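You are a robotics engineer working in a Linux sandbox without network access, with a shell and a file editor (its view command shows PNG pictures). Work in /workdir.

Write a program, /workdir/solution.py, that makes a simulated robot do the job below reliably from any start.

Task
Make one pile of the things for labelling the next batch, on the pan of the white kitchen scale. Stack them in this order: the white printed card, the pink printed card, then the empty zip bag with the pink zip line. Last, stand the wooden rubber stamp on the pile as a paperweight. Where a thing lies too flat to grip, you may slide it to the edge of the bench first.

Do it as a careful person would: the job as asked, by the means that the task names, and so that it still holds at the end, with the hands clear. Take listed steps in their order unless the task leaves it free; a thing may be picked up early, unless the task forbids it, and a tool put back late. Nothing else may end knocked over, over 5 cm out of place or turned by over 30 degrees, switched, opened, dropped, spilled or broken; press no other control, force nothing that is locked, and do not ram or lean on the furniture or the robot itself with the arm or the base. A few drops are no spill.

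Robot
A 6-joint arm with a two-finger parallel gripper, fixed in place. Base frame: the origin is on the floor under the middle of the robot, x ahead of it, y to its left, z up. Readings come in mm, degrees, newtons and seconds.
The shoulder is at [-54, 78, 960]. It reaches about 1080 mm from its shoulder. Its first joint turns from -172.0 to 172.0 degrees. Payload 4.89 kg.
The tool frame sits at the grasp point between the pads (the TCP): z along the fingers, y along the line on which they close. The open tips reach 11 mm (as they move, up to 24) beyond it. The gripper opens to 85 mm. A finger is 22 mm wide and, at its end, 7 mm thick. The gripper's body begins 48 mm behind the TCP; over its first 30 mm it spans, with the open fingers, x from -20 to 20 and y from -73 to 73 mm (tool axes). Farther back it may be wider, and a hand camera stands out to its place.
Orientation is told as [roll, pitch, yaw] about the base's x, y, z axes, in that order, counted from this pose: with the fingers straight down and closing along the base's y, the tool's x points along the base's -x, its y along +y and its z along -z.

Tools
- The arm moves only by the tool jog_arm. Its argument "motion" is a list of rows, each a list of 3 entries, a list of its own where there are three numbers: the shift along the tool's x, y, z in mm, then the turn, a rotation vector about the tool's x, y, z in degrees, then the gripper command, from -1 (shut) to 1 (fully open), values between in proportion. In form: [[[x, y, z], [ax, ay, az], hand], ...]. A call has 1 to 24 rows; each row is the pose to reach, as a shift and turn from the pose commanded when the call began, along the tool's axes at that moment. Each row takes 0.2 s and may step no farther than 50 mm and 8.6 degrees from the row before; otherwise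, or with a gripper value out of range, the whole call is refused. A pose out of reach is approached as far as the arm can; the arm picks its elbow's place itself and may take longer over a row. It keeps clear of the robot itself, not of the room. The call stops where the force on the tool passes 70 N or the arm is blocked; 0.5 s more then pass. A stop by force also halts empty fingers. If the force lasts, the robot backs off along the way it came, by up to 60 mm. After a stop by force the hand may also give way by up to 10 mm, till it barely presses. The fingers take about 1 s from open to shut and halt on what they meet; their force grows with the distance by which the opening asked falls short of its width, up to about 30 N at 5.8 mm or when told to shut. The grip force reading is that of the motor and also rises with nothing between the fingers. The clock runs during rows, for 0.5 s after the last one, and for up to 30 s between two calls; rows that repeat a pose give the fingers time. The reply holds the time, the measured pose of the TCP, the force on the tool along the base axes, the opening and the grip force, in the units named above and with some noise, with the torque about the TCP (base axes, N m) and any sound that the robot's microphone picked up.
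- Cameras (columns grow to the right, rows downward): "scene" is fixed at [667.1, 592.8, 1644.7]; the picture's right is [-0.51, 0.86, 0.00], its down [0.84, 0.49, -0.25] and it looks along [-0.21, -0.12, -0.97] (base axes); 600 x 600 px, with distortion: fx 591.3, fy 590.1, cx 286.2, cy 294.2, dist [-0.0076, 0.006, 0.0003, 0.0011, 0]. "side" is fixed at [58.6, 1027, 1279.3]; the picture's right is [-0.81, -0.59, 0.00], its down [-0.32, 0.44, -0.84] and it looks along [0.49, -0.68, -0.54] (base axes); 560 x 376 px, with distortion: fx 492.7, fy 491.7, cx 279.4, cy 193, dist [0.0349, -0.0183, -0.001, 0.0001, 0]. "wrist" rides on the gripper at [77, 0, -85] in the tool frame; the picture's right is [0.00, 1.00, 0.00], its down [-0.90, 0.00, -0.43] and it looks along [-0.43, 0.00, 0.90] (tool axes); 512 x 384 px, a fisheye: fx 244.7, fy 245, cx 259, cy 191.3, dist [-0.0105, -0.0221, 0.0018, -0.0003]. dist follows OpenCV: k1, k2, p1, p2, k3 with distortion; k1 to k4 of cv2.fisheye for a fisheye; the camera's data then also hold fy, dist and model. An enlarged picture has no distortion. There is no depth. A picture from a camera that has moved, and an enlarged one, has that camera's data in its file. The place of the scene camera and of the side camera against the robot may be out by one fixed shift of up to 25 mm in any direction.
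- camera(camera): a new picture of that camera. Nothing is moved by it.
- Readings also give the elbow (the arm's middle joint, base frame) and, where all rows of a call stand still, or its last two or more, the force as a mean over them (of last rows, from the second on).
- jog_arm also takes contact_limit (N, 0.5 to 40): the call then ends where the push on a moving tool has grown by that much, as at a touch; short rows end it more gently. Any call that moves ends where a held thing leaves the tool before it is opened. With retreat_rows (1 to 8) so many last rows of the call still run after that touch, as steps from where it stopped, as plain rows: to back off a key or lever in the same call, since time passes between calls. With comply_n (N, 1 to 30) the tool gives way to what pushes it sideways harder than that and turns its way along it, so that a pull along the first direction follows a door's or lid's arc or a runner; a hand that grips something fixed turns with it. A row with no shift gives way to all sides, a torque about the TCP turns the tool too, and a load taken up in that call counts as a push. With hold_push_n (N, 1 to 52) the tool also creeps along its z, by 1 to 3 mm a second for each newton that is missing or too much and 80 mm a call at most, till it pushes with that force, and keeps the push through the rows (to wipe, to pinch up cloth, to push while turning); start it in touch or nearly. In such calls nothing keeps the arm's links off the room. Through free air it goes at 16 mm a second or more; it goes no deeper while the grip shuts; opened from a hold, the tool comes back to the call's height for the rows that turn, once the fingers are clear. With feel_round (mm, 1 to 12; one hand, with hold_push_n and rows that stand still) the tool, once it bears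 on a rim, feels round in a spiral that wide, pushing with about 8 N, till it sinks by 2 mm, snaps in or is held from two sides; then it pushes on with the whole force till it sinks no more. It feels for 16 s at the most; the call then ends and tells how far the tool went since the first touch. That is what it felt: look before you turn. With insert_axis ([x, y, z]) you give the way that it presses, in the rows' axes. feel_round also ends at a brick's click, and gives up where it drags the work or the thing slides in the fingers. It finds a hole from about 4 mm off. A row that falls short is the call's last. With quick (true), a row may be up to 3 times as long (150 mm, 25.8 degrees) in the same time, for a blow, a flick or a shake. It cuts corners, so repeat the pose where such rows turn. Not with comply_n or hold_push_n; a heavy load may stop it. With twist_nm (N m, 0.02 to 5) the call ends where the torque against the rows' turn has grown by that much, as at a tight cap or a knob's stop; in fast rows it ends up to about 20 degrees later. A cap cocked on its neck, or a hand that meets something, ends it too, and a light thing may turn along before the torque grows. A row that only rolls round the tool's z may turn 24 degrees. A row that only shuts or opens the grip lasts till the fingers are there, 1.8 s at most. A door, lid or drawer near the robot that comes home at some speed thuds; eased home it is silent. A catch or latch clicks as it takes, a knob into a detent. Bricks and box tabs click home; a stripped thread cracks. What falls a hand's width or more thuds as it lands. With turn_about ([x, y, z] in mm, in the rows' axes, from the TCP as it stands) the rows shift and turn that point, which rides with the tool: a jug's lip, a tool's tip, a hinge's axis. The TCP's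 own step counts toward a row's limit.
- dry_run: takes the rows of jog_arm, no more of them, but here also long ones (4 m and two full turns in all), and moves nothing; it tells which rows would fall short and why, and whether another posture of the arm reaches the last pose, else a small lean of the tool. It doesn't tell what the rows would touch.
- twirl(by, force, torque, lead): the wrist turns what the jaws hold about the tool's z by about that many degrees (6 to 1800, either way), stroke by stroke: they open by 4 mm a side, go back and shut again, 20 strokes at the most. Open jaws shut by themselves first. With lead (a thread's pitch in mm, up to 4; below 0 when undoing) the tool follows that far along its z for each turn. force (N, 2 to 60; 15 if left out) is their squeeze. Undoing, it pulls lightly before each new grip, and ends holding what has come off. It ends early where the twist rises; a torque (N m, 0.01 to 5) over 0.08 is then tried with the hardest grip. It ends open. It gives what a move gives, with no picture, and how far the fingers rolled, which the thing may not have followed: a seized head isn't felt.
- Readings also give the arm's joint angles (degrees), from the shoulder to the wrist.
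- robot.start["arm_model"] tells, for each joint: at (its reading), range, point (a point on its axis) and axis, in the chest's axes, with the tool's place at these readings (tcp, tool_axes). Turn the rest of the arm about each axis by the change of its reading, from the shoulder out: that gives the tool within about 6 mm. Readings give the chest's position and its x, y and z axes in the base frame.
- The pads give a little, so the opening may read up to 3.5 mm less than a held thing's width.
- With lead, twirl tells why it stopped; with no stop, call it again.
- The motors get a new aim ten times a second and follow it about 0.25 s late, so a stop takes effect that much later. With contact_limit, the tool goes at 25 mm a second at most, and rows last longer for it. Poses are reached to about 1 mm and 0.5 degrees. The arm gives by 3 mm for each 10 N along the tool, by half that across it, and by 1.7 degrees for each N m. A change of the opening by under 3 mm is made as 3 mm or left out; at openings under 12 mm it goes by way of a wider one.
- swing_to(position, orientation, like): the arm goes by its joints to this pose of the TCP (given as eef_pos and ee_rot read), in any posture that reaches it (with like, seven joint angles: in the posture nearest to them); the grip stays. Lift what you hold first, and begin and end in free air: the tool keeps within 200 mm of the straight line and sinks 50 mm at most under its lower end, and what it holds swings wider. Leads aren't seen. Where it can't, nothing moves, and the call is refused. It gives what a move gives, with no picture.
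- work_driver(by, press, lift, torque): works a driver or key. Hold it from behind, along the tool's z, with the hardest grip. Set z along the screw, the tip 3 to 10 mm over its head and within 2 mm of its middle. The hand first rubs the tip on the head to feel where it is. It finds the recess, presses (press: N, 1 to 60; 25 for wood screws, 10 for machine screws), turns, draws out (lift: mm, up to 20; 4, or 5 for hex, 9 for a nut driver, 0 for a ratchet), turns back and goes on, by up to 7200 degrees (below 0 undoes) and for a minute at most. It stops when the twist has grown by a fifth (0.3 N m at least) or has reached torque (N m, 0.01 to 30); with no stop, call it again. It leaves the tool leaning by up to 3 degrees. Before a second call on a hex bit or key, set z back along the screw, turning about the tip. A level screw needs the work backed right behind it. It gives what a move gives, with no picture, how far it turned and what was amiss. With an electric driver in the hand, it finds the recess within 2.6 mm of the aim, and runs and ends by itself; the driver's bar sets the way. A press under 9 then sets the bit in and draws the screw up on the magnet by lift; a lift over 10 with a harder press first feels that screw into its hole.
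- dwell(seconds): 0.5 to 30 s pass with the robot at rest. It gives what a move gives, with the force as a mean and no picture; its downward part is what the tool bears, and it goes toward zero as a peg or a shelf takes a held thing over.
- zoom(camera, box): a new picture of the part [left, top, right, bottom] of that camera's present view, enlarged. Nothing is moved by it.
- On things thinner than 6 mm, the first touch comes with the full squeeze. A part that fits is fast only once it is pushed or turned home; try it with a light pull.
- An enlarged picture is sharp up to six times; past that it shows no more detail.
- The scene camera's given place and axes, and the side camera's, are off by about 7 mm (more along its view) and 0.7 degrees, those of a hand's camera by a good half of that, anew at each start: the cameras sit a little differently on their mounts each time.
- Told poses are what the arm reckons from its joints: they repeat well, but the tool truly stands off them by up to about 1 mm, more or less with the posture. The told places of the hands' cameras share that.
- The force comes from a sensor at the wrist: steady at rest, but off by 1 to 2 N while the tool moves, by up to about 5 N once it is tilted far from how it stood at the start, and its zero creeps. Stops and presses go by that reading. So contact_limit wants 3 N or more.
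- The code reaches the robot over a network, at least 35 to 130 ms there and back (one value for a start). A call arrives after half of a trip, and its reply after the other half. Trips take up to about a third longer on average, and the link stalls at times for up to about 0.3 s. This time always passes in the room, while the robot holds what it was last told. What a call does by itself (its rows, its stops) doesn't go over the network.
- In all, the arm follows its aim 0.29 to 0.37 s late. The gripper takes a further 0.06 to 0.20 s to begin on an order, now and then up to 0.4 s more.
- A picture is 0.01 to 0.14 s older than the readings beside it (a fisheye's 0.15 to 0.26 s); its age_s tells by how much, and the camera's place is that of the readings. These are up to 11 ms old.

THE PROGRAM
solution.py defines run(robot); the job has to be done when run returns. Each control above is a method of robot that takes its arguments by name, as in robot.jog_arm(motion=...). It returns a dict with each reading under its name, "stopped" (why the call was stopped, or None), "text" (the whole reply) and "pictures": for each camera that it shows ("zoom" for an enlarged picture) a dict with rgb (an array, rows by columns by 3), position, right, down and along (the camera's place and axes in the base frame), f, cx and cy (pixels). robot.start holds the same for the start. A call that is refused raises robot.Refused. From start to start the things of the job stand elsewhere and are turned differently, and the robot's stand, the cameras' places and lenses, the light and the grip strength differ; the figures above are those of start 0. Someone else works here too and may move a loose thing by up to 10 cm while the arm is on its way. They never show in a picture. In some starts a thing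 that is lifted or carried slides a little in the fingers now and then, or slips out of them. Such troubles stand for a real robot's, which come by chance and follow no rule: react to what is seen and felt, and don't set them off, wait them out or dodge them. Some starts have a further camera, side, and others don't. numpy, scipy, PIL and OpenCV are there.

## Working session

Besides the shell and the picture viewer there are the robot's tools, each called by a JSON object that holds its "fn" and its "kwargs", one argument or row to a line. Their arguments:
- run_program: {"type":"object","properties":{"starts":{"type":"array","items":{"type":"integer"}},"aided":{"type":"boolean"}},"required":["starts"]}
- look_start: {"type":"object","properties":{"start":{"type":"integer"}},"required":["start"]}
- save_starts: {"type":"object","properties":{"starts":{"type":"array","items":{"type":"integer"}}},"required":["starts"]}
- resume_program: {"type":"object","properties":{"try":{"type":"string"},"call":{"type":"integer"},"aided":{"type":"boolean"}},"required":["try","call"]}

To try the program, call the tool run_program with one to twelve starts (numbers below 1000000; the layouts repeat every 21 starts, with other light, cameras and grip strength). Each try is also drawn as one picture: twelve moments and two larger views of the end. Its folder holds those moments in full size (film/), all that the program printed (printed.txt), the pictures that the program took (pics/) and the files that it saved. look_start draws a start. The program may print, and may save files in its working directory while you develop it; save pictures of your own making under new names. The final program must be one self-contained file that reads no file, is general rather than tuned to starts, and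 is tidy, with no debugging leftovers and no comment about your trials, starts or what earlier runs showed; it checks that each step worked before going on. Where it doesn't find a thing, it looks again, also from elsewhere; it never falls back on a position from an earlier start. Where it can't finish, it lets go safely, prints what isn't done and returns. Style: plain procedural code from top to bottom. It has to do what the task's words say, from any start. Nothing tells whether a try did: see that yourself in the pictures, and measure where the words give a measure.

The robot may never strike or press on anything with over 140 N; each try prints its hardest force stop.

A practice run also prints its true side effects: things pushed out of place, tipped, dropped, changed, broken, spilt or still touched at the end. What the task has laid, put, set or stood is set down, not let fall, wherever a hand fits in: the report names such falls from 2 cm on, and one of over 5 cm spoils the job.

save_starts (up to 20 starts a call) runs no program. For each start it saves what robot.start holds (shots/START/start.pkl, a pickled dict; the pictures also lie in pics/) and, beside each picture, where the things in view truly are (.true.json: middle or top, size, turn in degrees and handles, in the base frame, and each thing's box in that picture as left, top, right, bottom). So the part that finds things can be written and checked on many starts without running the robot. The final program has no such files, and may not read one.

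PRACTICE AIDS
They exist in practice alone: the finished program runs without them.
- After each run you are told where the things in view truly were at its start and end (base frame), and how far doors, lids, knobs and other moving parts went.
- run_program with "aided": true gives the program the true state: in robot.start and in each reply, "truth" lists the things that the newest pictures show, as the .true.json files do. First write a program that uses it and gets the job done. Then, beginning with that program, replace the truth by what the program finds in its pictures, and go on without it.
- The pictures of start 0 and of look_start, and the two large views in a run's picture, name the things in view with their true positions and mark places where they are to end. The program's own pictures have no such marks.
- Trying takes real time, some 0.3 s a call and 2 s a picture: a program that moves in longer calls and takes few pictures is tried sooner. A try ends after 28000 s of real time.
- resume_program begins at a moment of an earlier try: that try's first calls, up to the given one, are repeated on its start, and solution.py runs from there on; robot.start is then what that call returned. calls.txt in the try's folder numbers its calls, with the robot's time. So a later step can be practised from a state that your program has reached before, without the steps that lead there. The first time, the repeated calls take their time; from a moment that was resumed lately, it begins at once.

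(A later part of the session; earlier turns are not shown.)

View /workdir/w/m1.png

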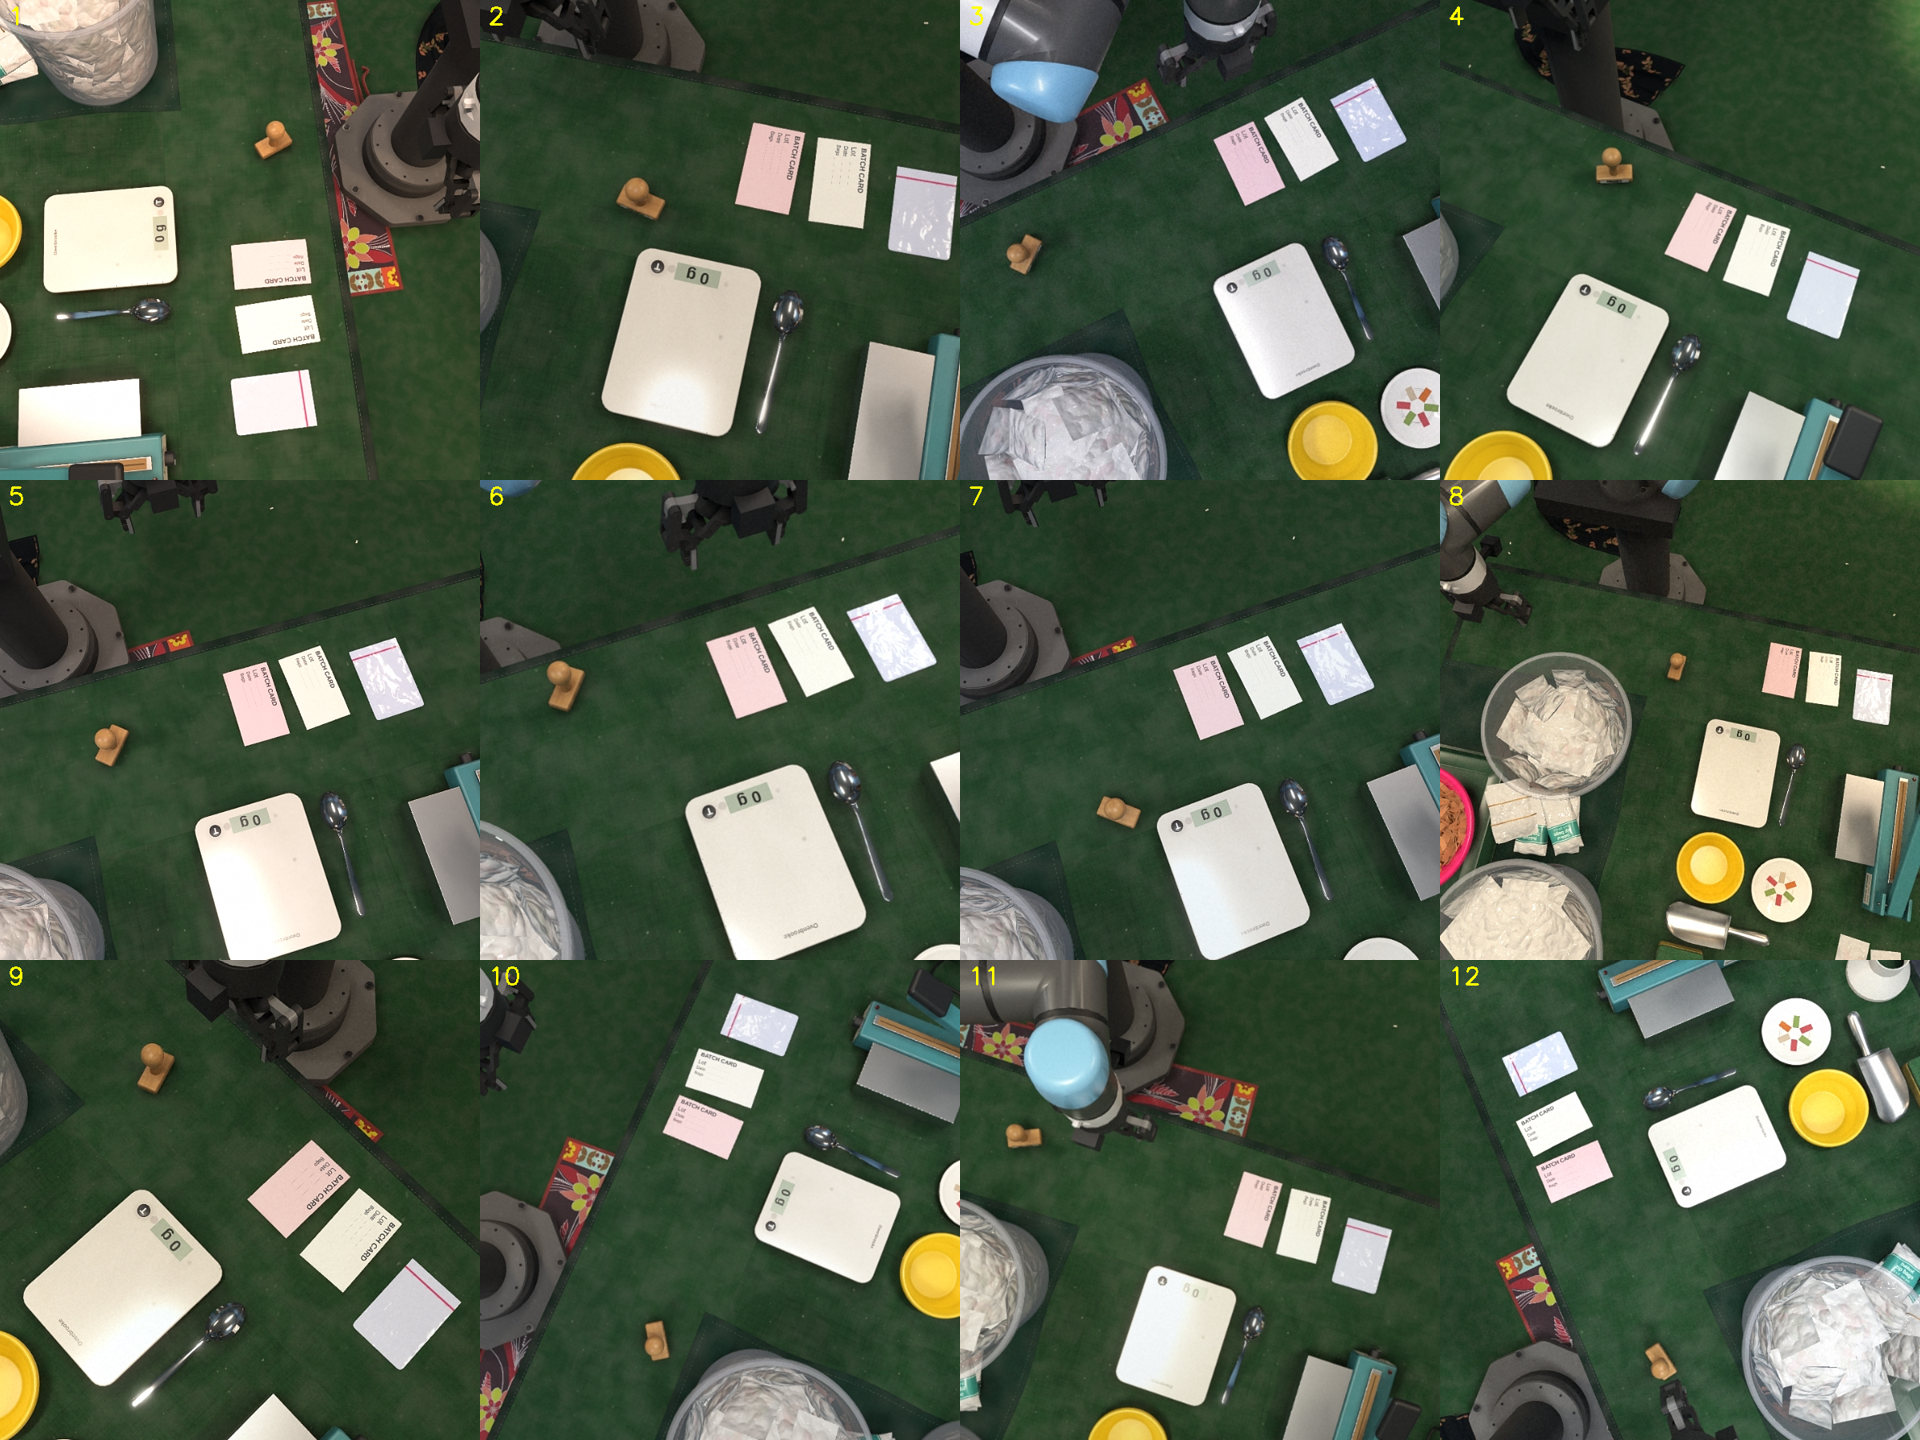

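View /workdir/w/m2.png

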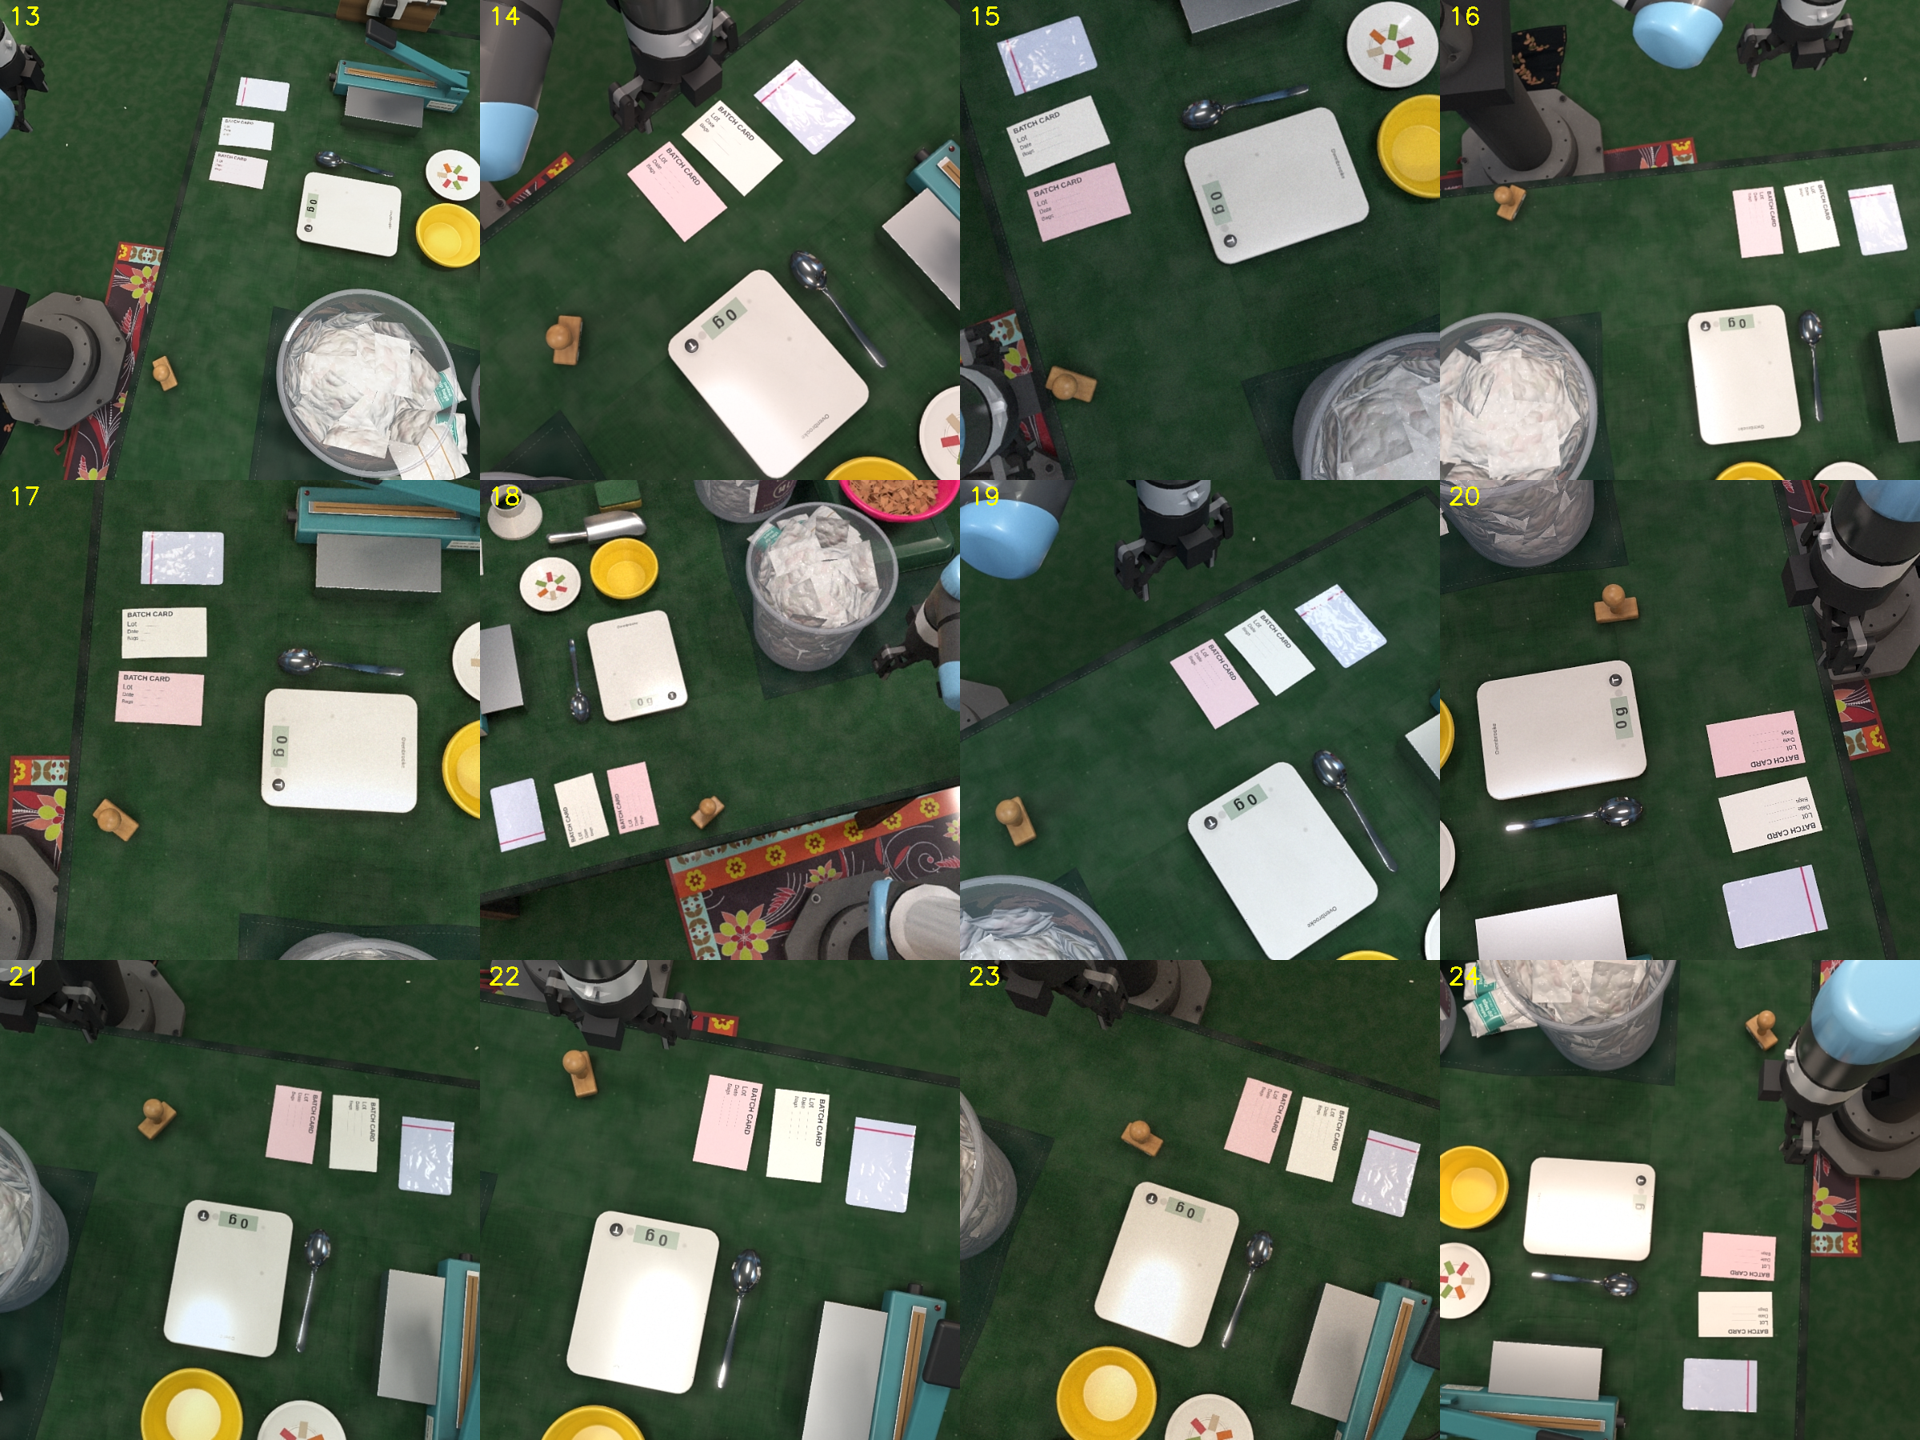

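View /workdir/w/m3.png

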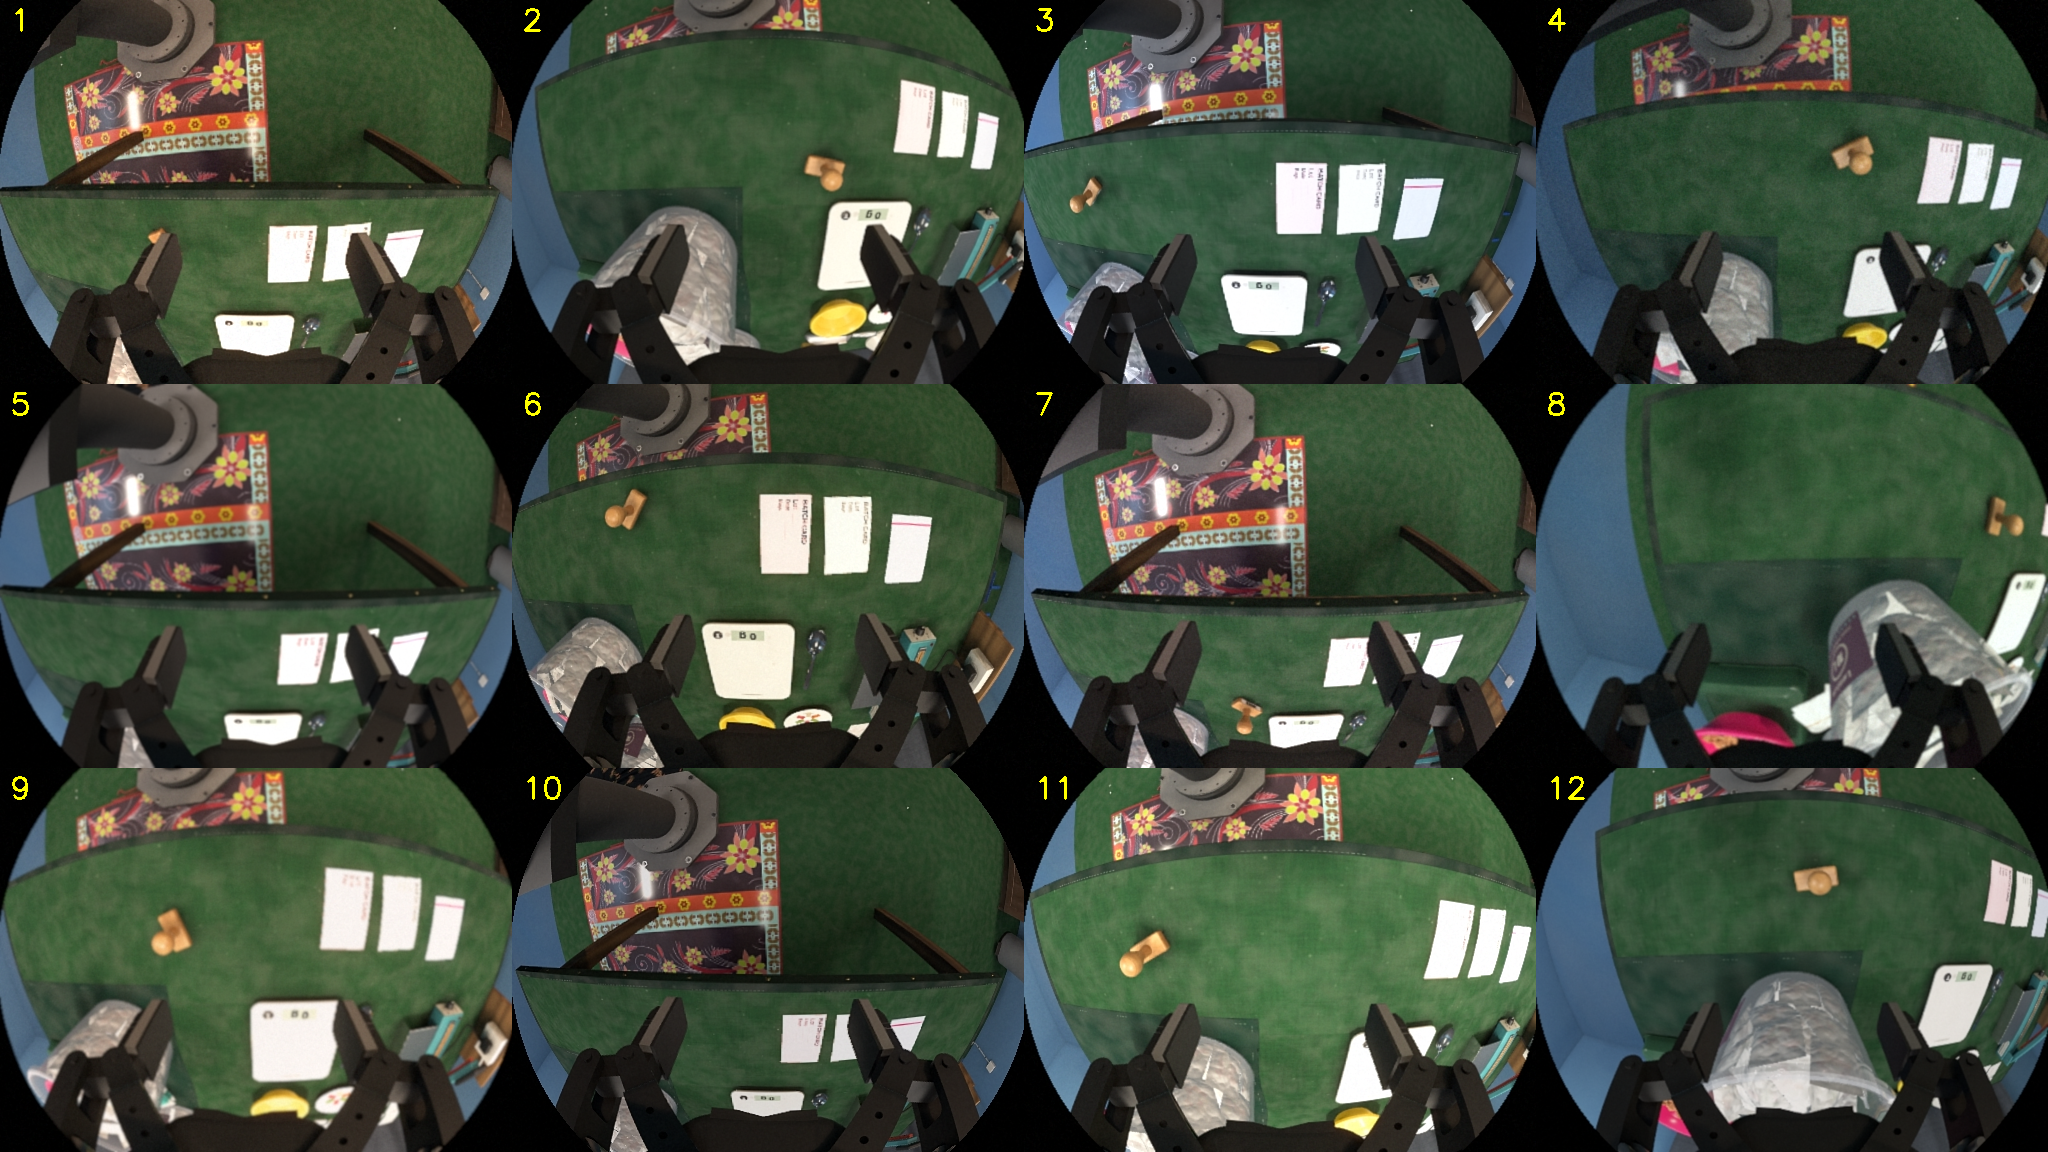

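View /workdir/w/m4.png

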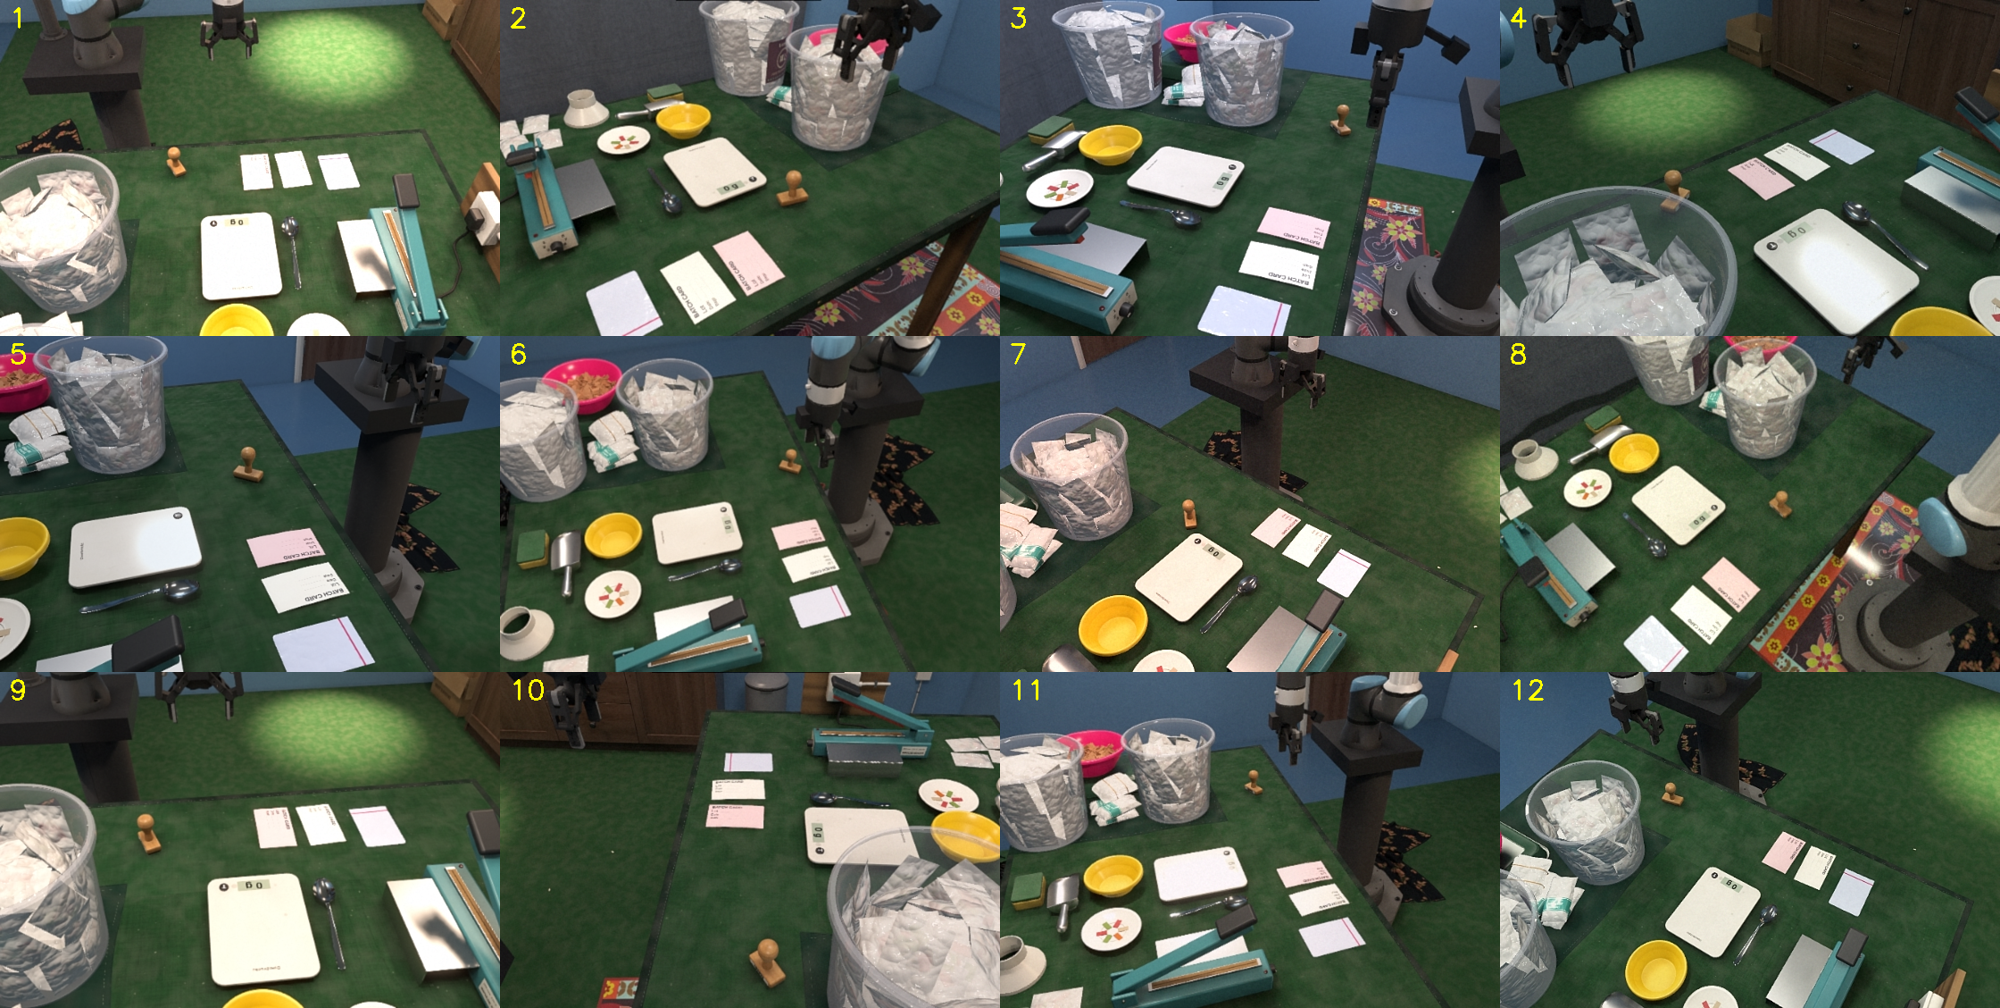

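```bash
cd /workdir; cat > w/kin.py <<'E'
import numpy as np, pickle
from scipy.spatial.transform import Rotation as Rot
s=pickle.load(open('/workdir/shots/0/start.pkl','rb')); M=s['arm_model']
IDX=[0,1,3,4,5,6]
P=np.array(M['point'])[IDX]+[0,0,960]; A=np.array(M['axis'])[IDX]; A/=np.linalg.norm(A,axis=1)[:,None]
Q0=np.array(M['at'])[IDX]; T0=np.array(M['tcp'])+[0,0,960]; R0=np.array(M['tool_axes']).T
RANGE=np.array(M['range'])[IDX]
def fk(q):
    R=np.eye(3); t=np.zeros(3); pts=[]; ax=[]
    for p,a,d in zip(P,A,np.radians(q-Q0)):
        pts.append(R@p+t); ax.append(R@a)
        r=Rot.from_rotvec(a*d).as_matrix()
        t=R@(p-r@p)+t; R=R@r
    return R@T0+t,R@R0,np.array(pts),np.array(ax)
def ik(p,R,q):
    q=q.copy()
    for i in range(100):
        t,r,pts,ax=fk(q)
        e=np.r_[p-t,300*Rot.from_matrix(R@r.T).as_rotvec()]
        if np.linalg.norm(e)<.05: break
        J=np.vstack([np.cross(ax,t-pts).T,300*ax.T])
        d=np.linalg.solve(J.T@J+25*np.eye(6),J.T@e)
        d*=min(1,.15/abs(d).max())
        q+=np.degrees(d)
    return q,np.linalg.norm(e)
def side(yaw,tilt,cam=1):
    y,t=np.radians([yaw,tilt])
    z=np.array([np.cos(y)*np.cos(t),np.sin(y)*np.cos(t),-np.sin(t)])
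    x=cam*np.array([-np.sin(y),np.cos(y),0])
    return np.c_[x,np.cross(z,x),z]
def path(q,p,R,n=20):
    t,r,_,_=fk(q); rv=Rot.from_matrix(R@r.T).as_rotvec()
    for k in range(1,n+1):
        q,e=ik(t+(p-t)*k/n,Rot.from_rotvec(rv*k/n).as_matrix()@r,q)
    return q,e
if __name__=='__main__':
    np.set_printoptions(precision=0,suppress=True,linewidth=200)
    for cam in (1,-1):
      for p,yaw,tilt in [((x,y,720),yaw,tilt) for x,y in[(290,460),(290,780),(390,460),(390,780)] for yaw,tilt in [(0,15),(0,30),(30,10),(45,10)]]+[((x,y,750),yaw,tilt) for x,y in[(665,495),(765,395)] for yaw,tilt in [(0,30),(0,40),(30,40)]]:
        q,e=path(Q0,np.array([p[0],p[1],900.]),side(yaw,90,cam))
        q,e=path(q,np.array(p,float),side(yaw,tilt,cam))
        t,r,pts,ax=fk(q)
        print(cam,p,yaw,tilt,q,round(e),'elb',pts[2],'w1',pts[3],'w2',pts[4],'wc',t-242*r[:,2])
E
python3 w/kin.py
cat > /tmp/a.py <<'E'
import pickle, numpy as np
for i in range(0,40,3):
    s=pickle.load(open(f'shots/{i}/start.pkl','rb'))
    print(s['joint angles'], s['arm_model']['point'][0], {k:v for k,v in s['pictures']['wrist'].items() if k in('f','cx','cy','dist')})
E
python3 /tmp/a.py
```

```text
1 (290, 460, 720) 0 15 [ 74.  71. 114. 231. 158. 131.] 0 elb [ 167.  386. 1101.] w1 [158. 358. 710.] w2 [ 37. 394. 710.] wc [ 56. 460. 783.]
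1 (290, 460, 720) 0 30 [ 71.  58. 123. 211. 145. 145.] 0 elb [ 174.  343. 1183.] w1 [171. 336. 791.] w2 [ 51. 378. 791.] wc [ 80. 460. 841.]
1 (290, 460, 720) 30 10 [ 63.  80. 119. 277. 122.  96.] 0 elb [ 244.  376. 1036.] w1 [187. 265. 664.] w2 [ 74. 323. 664.] wc [ 84. 341. 762.]
1 (290, 460, 720) 45 10 [ 51.  83. 124. 286.  96.  91.] 0 elb [ 318.  333. 1015.] w1 [210. 198. 664.] w2 [110. 278. 664.] wc [121. 291. 762.]
1 (290, 780, 720) 0 15 [ 80.  82.  56. 170. 162. 147.] 0 elb [ 123.  416. 1021.] w1 [167. 675. 730.] w2 [ 42. 696. 730.] wc [ 56. 780. 783.]
1 (290, 780, 720) 0 30 [ 79.  72.  65. 155. 148. 158.] 0 elb [ 133.  397. 1093.] w1 [186. 662. 809.] w2 [ 62. 687. 809.] wc [ 80. 780. 841.]
1 (290, 780, 720) 30 10 [ 76.  84.  65. 225. 135. 100.] 0 elb [ 154.  412. 1002.] w1 [201. 607. 665.] w2 [ 78. 637. 665.] wc [ 84. 661. 762.]
1 (290, 780, 720) 45 10 [ 72.  82.  74. 235. 116.  95.] 0 elb [ 186.  401. 1022.] w1 [236. 553. 664.] w2 [115. 593. 664.] wc [121. 611. 762.]
1 (390, 460, 720) 0 15 [ 62.  73. 108. 241. 148. 116.] 0 elb [ 247.  360. 1088.] w1 [245. 356. 696.] w2 [133. 417. 696.] wc [156. 460. 783.]
1 (390, 460, 720) 0 30 [ 59.  61. 118. 220. 138. 130.] 0 elb [ 246.  322. 1166.] w1 [251. 331. 774.] w2 [142. 396. 774.] wc [180. 460. 841.]
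1 (390, 460, 720) 30 10 [ 48.  79. 116. 274. 108.  93.] 0 elb [ 332.  316. 1043.] w1 [266. 243. 664.] w2 [171. 327. 664.] wc [184. 341. 762.]
1 (390, 460, 720) 45 10 [ 37.  80. 119. 279.  82.  89.] 0 elb [ 389.  259. 1033.] w1 [284. 180. 664.] w2 [207. 281. 664.] wc [221. 291. 762.]
1 (390, 780, 720) 0 15 [ 73.  87.  47. 181. 158. 131.] 0 elb [176. 408. 981.] w1 [258. 678. 709.] w2 [136. 715. 709.] wc [156. 780. 783.]
1 (390, 780, 720) 0 30 [ 71.  75.  59. 163. 145. 146.] 0 elb [ 184.  392. 1068.] w1 [273. 657. 793.] w2 [152. 697. 793.] wc [180. 780. 841.]
1 (390, 780, 720) 30 10 [ 68.  86.  62. 224. 127.  98.] 0 elb [213. 395. 993.] w1 [293. 593. 664.] w2 [175. 641. 664.] wc [184. 661. 762.]
1 (390, 780, 720) 45 10 [ 63.  83.  70. 232. 108.  93.] 0 elb [ 245.  379. 1013.] w1 [326. 538. 664.] w2 [213. 595. 664.] wc [221. 611. 762.]
1 (665, 495, 750) 0 30 [ 39.  65.  89. 207. 123. 112.] 0 elb [ 353.  248. 1142.] w1 [489. 359. 791.] w2 [409. 457. 791.] wc [455. 495. 871.]
1 (665, 495, 750) 0 40 [ 38.  59.  91. 193. 118. 116.] 0 elb [ 345.  230. 1176.] w1 [500. 350. 837.] w2 [422. 450. 837.] wc [480. 495. 906.]
1 (665, 495, 750) 30 40 [ 29.  58.  98. 206.  89.  90.] 0 elb [ 370.  182. 1187.] w1 [510. 260. 829.] w2 [448. 371. 829.] wc [504. 402. 906.]
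1 (765, 395, 750) 0 30 [ 26.  66.  87. 210. 113. 104.] 0 elb [ 403.  178. 1136.] w1 [563. 257. 787.] w2 [507. 371. 787.] wc [555. 395. 871.]
1 (765, 395, 750) 0 40 [ 25.  61.  89. 196. 109. 107.] 0 elb [ 391.  165. 1169.] w1 [573. 251. 832.] w2 [518. 366. 832.] wc [580. 395. 906.]
1 (765, 395, 750) 30 40 [ 17.  59.  94. 202.  80.  81.] 0 elb [ 407.  111. 1179.] w1 [578. 162. 830.] w2 [542. 284. 830.] wc [604. 302. 906.]
-1 (290, 460, 720) 0 15 [ 74.  71. 114. 231. 158. -49.] 0 elb [ 167.  387. 1101.] w1 [158. 358. 710.] w2 [ 37. 394. 710.] wc [ 56. 460. 783.]
-1 (290, 460, 720) 0 30 [ 71.  58. 123. 211. 145. -35.] 0 elb [ 174.  343. 1183.] w1 [171. 336. 791.] w2 [ 51. 378. 791.] wc [ 80. 460. 841.]
-1 (290, 460, 720) 30 10 [ 63.  80. 119. 277. 122. -84.] 0 elb [ 244.  376. 1036.] w1 [187. 265. 664.] w2 [ 74. 322. 664.] wc [ 84. 341. 762.]
-1 (290, 460, 720) 45 10 [ 51.  83. 124. 286.  96. -89.] 0 elb [ 318.  333. 1015.] w1 [210. 198. 663.] w2 [110. 278. 663.] wc [121. 291. 762.]
-1 (290, 780, 720) 0 15 [ 80.  82.  56. 170. 162. -33.] 0 elb [ 123.  416. 1021.] w1 [167. 675. 730.] w2 [ 42. 696. 730.] wc [ 56. 780. 783.]
-1 (290, 780, 720) 0 30 [ 79.  72.  65. 155. 148. -22.] 0 elb [ 133.  397. 1093.] w1 [186. 662. 809.] w2 [ 62. 687. 809.] wc [ 80. 780. 841.]
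-1 (290, 780, 720) 30 10 [ 76.  84.  65. 225. 135. -80.] 0 elb [ 154.  412. 1002.] w1 [201. 607. 665.] w2 [ 78. 637. 665.] wc [ 84. 661. 762.]
-1 (290, 780, 720) 45 10 [ 72.  82.  74. 235. 116. -85.] 0 elb [ 186.  401. 1022.] w1 [236. 553. 664.] w2 [115. 593. 664.] wc [121. 611. 762.]
-1 (390, 460, 720) 0 15 [ 62.  73. 108. 241. 148. -64.] 0 elb [ 247.  360. 1087.] w1 [245. 356. 695.] w2 [133. 417. 695.] wc [156. 460. 783.]
-1 (390, 460, 720) 0 30 [ 59.  61. 118. 220. 138. -50.] 0 elb [ 246.  322. 1166.] w1 [251. 331. 774.] w2 [142. 396. 774.] wc [180. 460. 841.]
-1 (390, 460, 720) 30 10 [ 48.  79. 116. 274. 108. -87.] 0 elb [ 332.  316. 1043.] w1 [266. 243. 664.] w2 [171. 327. 664.] wc [184. 341. 762.]
-1 (390, 460, 720) 45 10 [ 37.  80. 119. 279.  82. -91.] 0 elb [ 389.  259. 1033.] w1 [284. 180. 664.] w2 [207. 281. 663.] wc [221. 291. 762.]
-1 (390, 780, 720) 0 15 [ 73.  87.  47. 181. 158. -49.] 0 elb [176. 408. 981.] w1 [258. 678. 709.] w2 [136. 715. 709.] wc [156. 780. 783.]
-1 (390, 780, 720) 0 30 [ 71.  75.  59. 163. 145. -34.] 0 elb [ 184.  392. 1068.] w1 [273. 657. 793.] w2 [152. 697. 793.] wc [180. 780. 841.]
-1 (390, 780, 720) 30 10 [ 68.  86.  62. 224. 127. -82.] 0 elb [213. 395. 993.] w1 [293. 593. 664.] w2 [175. 641. 664.] wc [184. 661. 762.]
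-1 (390, 780, 720) 45 10 [ 63.  83.  70. 232. 108. -87.] 0 elb [ 245.  379. 1013.] w1 [326. 537. 664.] w2 [213. 595. 664.] wc [221. 611. 762.]
-1 (665, 495, 750) 0 30 [ 39.  65.  89. 207. 123. -68.] 0 elb [ 353.  248. 1141.] w1 [489. 359. 791.] w2 [409. 457. 791.] wc [455. 495. 871.]
-1 (665, 495, 750) 0 40 [ 38.  59.  91. 193. 118. -64.] 0 elb [ 345.  230. 1176.] w1 [500. 350. 837.] w2 [422. 450. 837.] wc [480. 495. 906.]
-1 (665, 495, 750) 30 40 [ 29.  58.  98. 206.  89. -90.] 0 elb [ 370.  182. 1187.] w1 [510. 260. 829.] w2 [448. 371. 829.] wc [504. 402. 906.]
-1 (765, 395, 750) 0 30 [ 26.  66.  87. 210. 113. -76.] 0 elb [ 403.  178. 1136.] w1 [563. 257. 787.] w2 [507. 371. 787.] wc [555. 395. 871.]
-1 (765, 395, 750) 0 40 [ 25.  61.  89. 196. 109. -73.] 0 elb [ 391.  165. 1169.] w1 [572. 251. 832.] w2 [518. 366. 832.] wc [580. 395. 906.]
-1 (765, 395, 750) 30 40 [ 17.  59.  94. 202.  80. -99.] 0 elb [ 407.  111. 1179.] w1 [578. 162. 830.] w2 [542. 284. 830.] wc [604. 302. 906.]
[55.7, -3.5, 0.0, 112.4, 109.0, 90.1, 55.8] [60.0, 0.0, 0.0] {'f': 244.7, 'cx': 259.0, 'cy': 191.3, 'dist': array([-0.0105, -0.0221,  0.0018, -0.0003])}
[42.4, 13.8, 0.0, 98.9, 112.6, 90.0, 42.3] [60.0, 0.0, 0.0] {'f': 244.7, 'cx': 259.0, 'cy': 191.3, 'dist': array([-0.0105, -0.0221,  0.0018, -0.0003])}
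[41.4, 16.4, 0.0, 92.8, 109.2, 90.0, 41.4] [60.0, 0.0, 0.0] {'f': 244.7, 'cx': 259.0, 'cy': 191.3, 'dist': array([-0.0105, -0.0221,  0.0018, -0.0003])}
[20.8, 12.5, 0.0, 99.4, 112.0, 90.0, 20.8] [60.0, 0.0, 0.0] {'f': 244.7, 'cx': 259.0, 'cy': 191.3, 'dist': array([-0.0105, -0.0221,  0.0018, -0.0003])}
[1.1, 2.4, 0.0, 108.2, 110.6, 89.8, 1.0] [60.0, 0.0, 0.0] {'f': 244.7, 'cx': 259.0, 'cy': 191.3, 'dist': array([-0.0105, -0.0221,  0.0018, -0.0003])}
[22.8, -5.0, 0.0, 120.6, 115.5, 90.0, 22.8] [60.0, 0.0, 0.0] {'f': 244.7, 'cx': 259.0, 'cy': 191.3, 'dist': array([-0.0105, -0.0221,  0.0018, -0.0003])}
[-17.3, -6.9, 0.0, 121.7, 114.8, 90.0, -17.3] [60.0, 0.0, 0.0] {'f': 244.7, 'cx': 259.0, 'cy': 191.3, 'dist': array([-0.0105, -0.0221,  0.0018, -0.0003])}
[12.4, 4.6, 0.0, 110.5, 115.1, 90.0, 12.4] [60.0, 0.0, 0.0] {'f': 244.7, 'cx': 259.0, 'cy': 191.3, 'dist': array([-0.0105, -0.0221,  0.0018, -0.0003])}
[24.3, 5.1, 0.0, 101.6, 106.9, 89.9, 24.2] [60.0, 0.0, 0.0] {'f': 244.7, 'cx': 259.0, 'cy': 191.3, 'dist': array([-0.0105, -0.0221,  0.0018, -0.0003])}
[42.2, 8.3, 0.0, 108.5, 116.8, 90.0, 42.1] [60.0, 0.0, 0.0] {'f': 244.7, 'cx': 259.0, 'cy': 191.3, 'dist': array([-0.0105, -0.0221,  0.0018, -0.0003])}
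[31.3, -8.2, 0.0, 126.6, 118.4, 90.0, 31.4] [60.0, 0.0, 0.0] {'f': 244.7, 'cx': 259.0, 'cy': 191.3, 'dist': array([-0.0105, -0.0221,  0.0018, -0.0003])}
[62.4, 15.7, 0.0, 102.2, 117.9, 90.0, 62.3] [60.0, 0.0, 0.0] {'f': 244.7, 'cx': 259.0, 'cy': 191.3, 'dist': array([-0.0105, -0.0221,  0.0018, -0.0003])}
[-18.5, -1.3, 0.0, 120.5, 119.1, 90.0, -18.6] [60.0, 0.0, 0.0] {'f': 244.7, 'cx': 259.0, 'cy': 191.3, 'dist': array([-0.0105, -0.0221,  0.0018, -0.0003])}
[51.8, 16.5, 0.0, 98.6, 115.1, 90.0, 51.8] [60.0, 0.0, 0.0] {'f': 244.7, 'cx': 259.0, 'cy': 191.3, 'dist': array([-0.0105, -0.0221,  0.0018, -0.0003])}
```

```bash
cd /workdir; cat > w/lib.py <<'E'
import numpy as np, cv2
from scipy.spatial.transform import Rotation as Rot
np.set_printoptions(precision=1,suppress=True,linewidth=200)
DOWN=np.diag([-1.,1,-1])
def pose(r):
    return np.array(r['eef_pos'],float), Rot.from_euler('xyz',r['ee_rot'],degrees=True).as_matrix()@DOWN
def hand(mm): return float(np.clip(mm/42.5-1,-1,1))
def down(yaw): return Rot.from_euler('z',yaw,degrees=True).as_matrix()@DOWN
def side(yaw,tilt,cam=1):
    y,t=np.radians([yaw,tilt])
    z=np.array([np.cos(y)*np.cos(t),np.sin(y)*np.cos(t),-np.sin(t)])
    x=cam*np.array([-np.sin(y),np.cos(y),0])
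    return np.c_[x,np.cross(z,x),z]
S={}
def show(tag,r):
    print(tag,'t',r['time'],'p',r['eef_pos'],'r',r['ee_rot'],'F',r['force'],'T',r['torque'],'o',r['opening'],r['finger_force'],'q',r['joint angles'],r['stopped'],flush=True)
def go(robot,p=None,R=None,g=None,step=40,turn=7.5,hold=0,tag='go',**kw):
    p0,R0=pose(S['r'])
    p=p0 if p is None else np.array(p,float); R=R0 if R is None else R
    if g is not None: S['g']=g
    rv=Rot.from_matrix(R0.T@R).as_rotvec(degrees=True)
    n=max(1,int(np.ceil(max(np.linalg.norm(p-p0)/step,np.linalg.norm(rv)/turn))))
    if n+hold>24:
        f=20/n
        go(robot,p0+(p-p0)*f,R0@Rot.from_rotvec(rv*f,degrees=True).as_matrix(),None,step*1.01,turn*1.01,0,tag,**kw)
        return go(robot,p,R,None,step,turn,hold,tag,**kw)
    rows=[[(R0.T@(p-p0)*k/n).tolist(),(rv*k/n).tolist(),hand(S['g'])] for k in range(1,n+1)]
    rows+=[rows[-1]]*hold
    S['r']=robot.jog_arm(motion=rows,**kw); show(tag,S['r']); return S['r']
def rel(robot,d,n=1,g=None,hold=0,tag='rel',**kw):
    p0,R0=pose(S['r'])
    if g is not None: S['g']=g
    rows=[[(R0.T@np.array(d,float)*k/n).tolist(),[0,0,0],hand(S['g'])] for k in range(1,n+1)]
    rows+=[rows[-1]]*hold
    S['r']=robot.jog_arm(motion=rows,**kw); show(tag,S['r']); return S['r']
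def project(pic,P):
    P=np.asarray(P,float); d=P-pic['position']
    x,y,z=d@pic['right'],d@pic['down'],d@pic['along']
    k=list(pic.get('dist',[0]*5)); 
    if pic.get('model')=='fisheye':
        r=np.hypot(x,y)+1e-9; t=np.arctan2(r,z)
        s=t*(1+k[0]*t**2+k[1]*t**4+k[2]*t**6+k[3]*t**8)/r
        a,b=x*s,y*s
    else:
        a,b=x/z,y/z; r2=a*a+b*b; s=1+k[0]*r2+k[1]*r2**2+k[4]*r2**3
        a,b=a*s+2*k[2]*a*b+k[3]*(r2+2*a*a),b*s+k[2]*(r2+2*b*b)+2*k[3]*a*b
    return np.stack([pic['cx']+pic['f']*a,pic['cy']+pic.get('fy',pic['f'])*b],-1)
def zoom_at(robot,cam,P,rad):
    pic=robot.start['pictures'][cam]
    u=project(pic,P); s=rad*pic['f']/np.linalg.norm(np.array(P)-pic['position'])
    h,w=pic['rgb'].shape[:2]
    box=[int(max(0,u[0]-s)),int(max(0,u[1]-s)),int(min(w,u[0]+s)),int(min(h,u[1]+s))]
    try: return robot.zoom(camera=cam,box=box)
    except robot.Refused as e: print('zoom refused',e)
def truth(r,name):
    t=r['truth']
    if isinstance(t,dict): t=t['things']
    for x in t:
        if x['name']==name: return x
E
cat > w/e1.py <<'E'
def run(robot):
    S['r']=robot.start; S['g']=85
    print(robot.start['truth'])
    c=np.array(truth(robot.start,'spare white card')['centre'])
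    zoom_at(robot,'side',c+[-90,0,0],80)
    r=go(robot,[c[0]+40,c[1],880],down(0)); print(r['text'], r['pictures'].keys())
    r=robot.camera(camera='wrist'); print(r['text'])
    go(robot,[c[0]-100,c[1],780],down(0),g=30)
    robot.camera(camera='wrist')
    r=go(robot,[c[0]-100,c[1],720],contact_limit=3,step=10); print(r['text'])
    show('dwell',robot.dwell(seconds=.5))
    rel(robot,[0,0,20])
    go(robot,[c[0]+30,c[1],755],down(0))
    r=go(robot,[c[0]+30,c[1],720],contact_limit=3,step=5); print(r['text'])
    show('dwell',robot.dwell(seconds=.5))
    robot.camera(camera='wrist')
    r=rel(robot,[0,0,0],n=4,hold_push_n=5); print(r['text'])
    r=rel(robot,[-50,0,0],n=10,hold_push_n=5); print(r['text'])
    r=robot.camera(camera='wrist'); print(r['truth'])
    r=rel(robot,[-45,0,0],n=10,hold_push_n=5); print(r['text'])
    r=robot.camera(camera='wrist'); print(r['truth'])
    rel(robot,[0,0,60],n=3)
    r=robot.camera(camera='wrist'); print(r['truth'])
    zoom_at(robot,'side',c+[-110,0,0],80)
E
cat w/lib.py w/e1.py > solution.py
```

```text
(no output)
```

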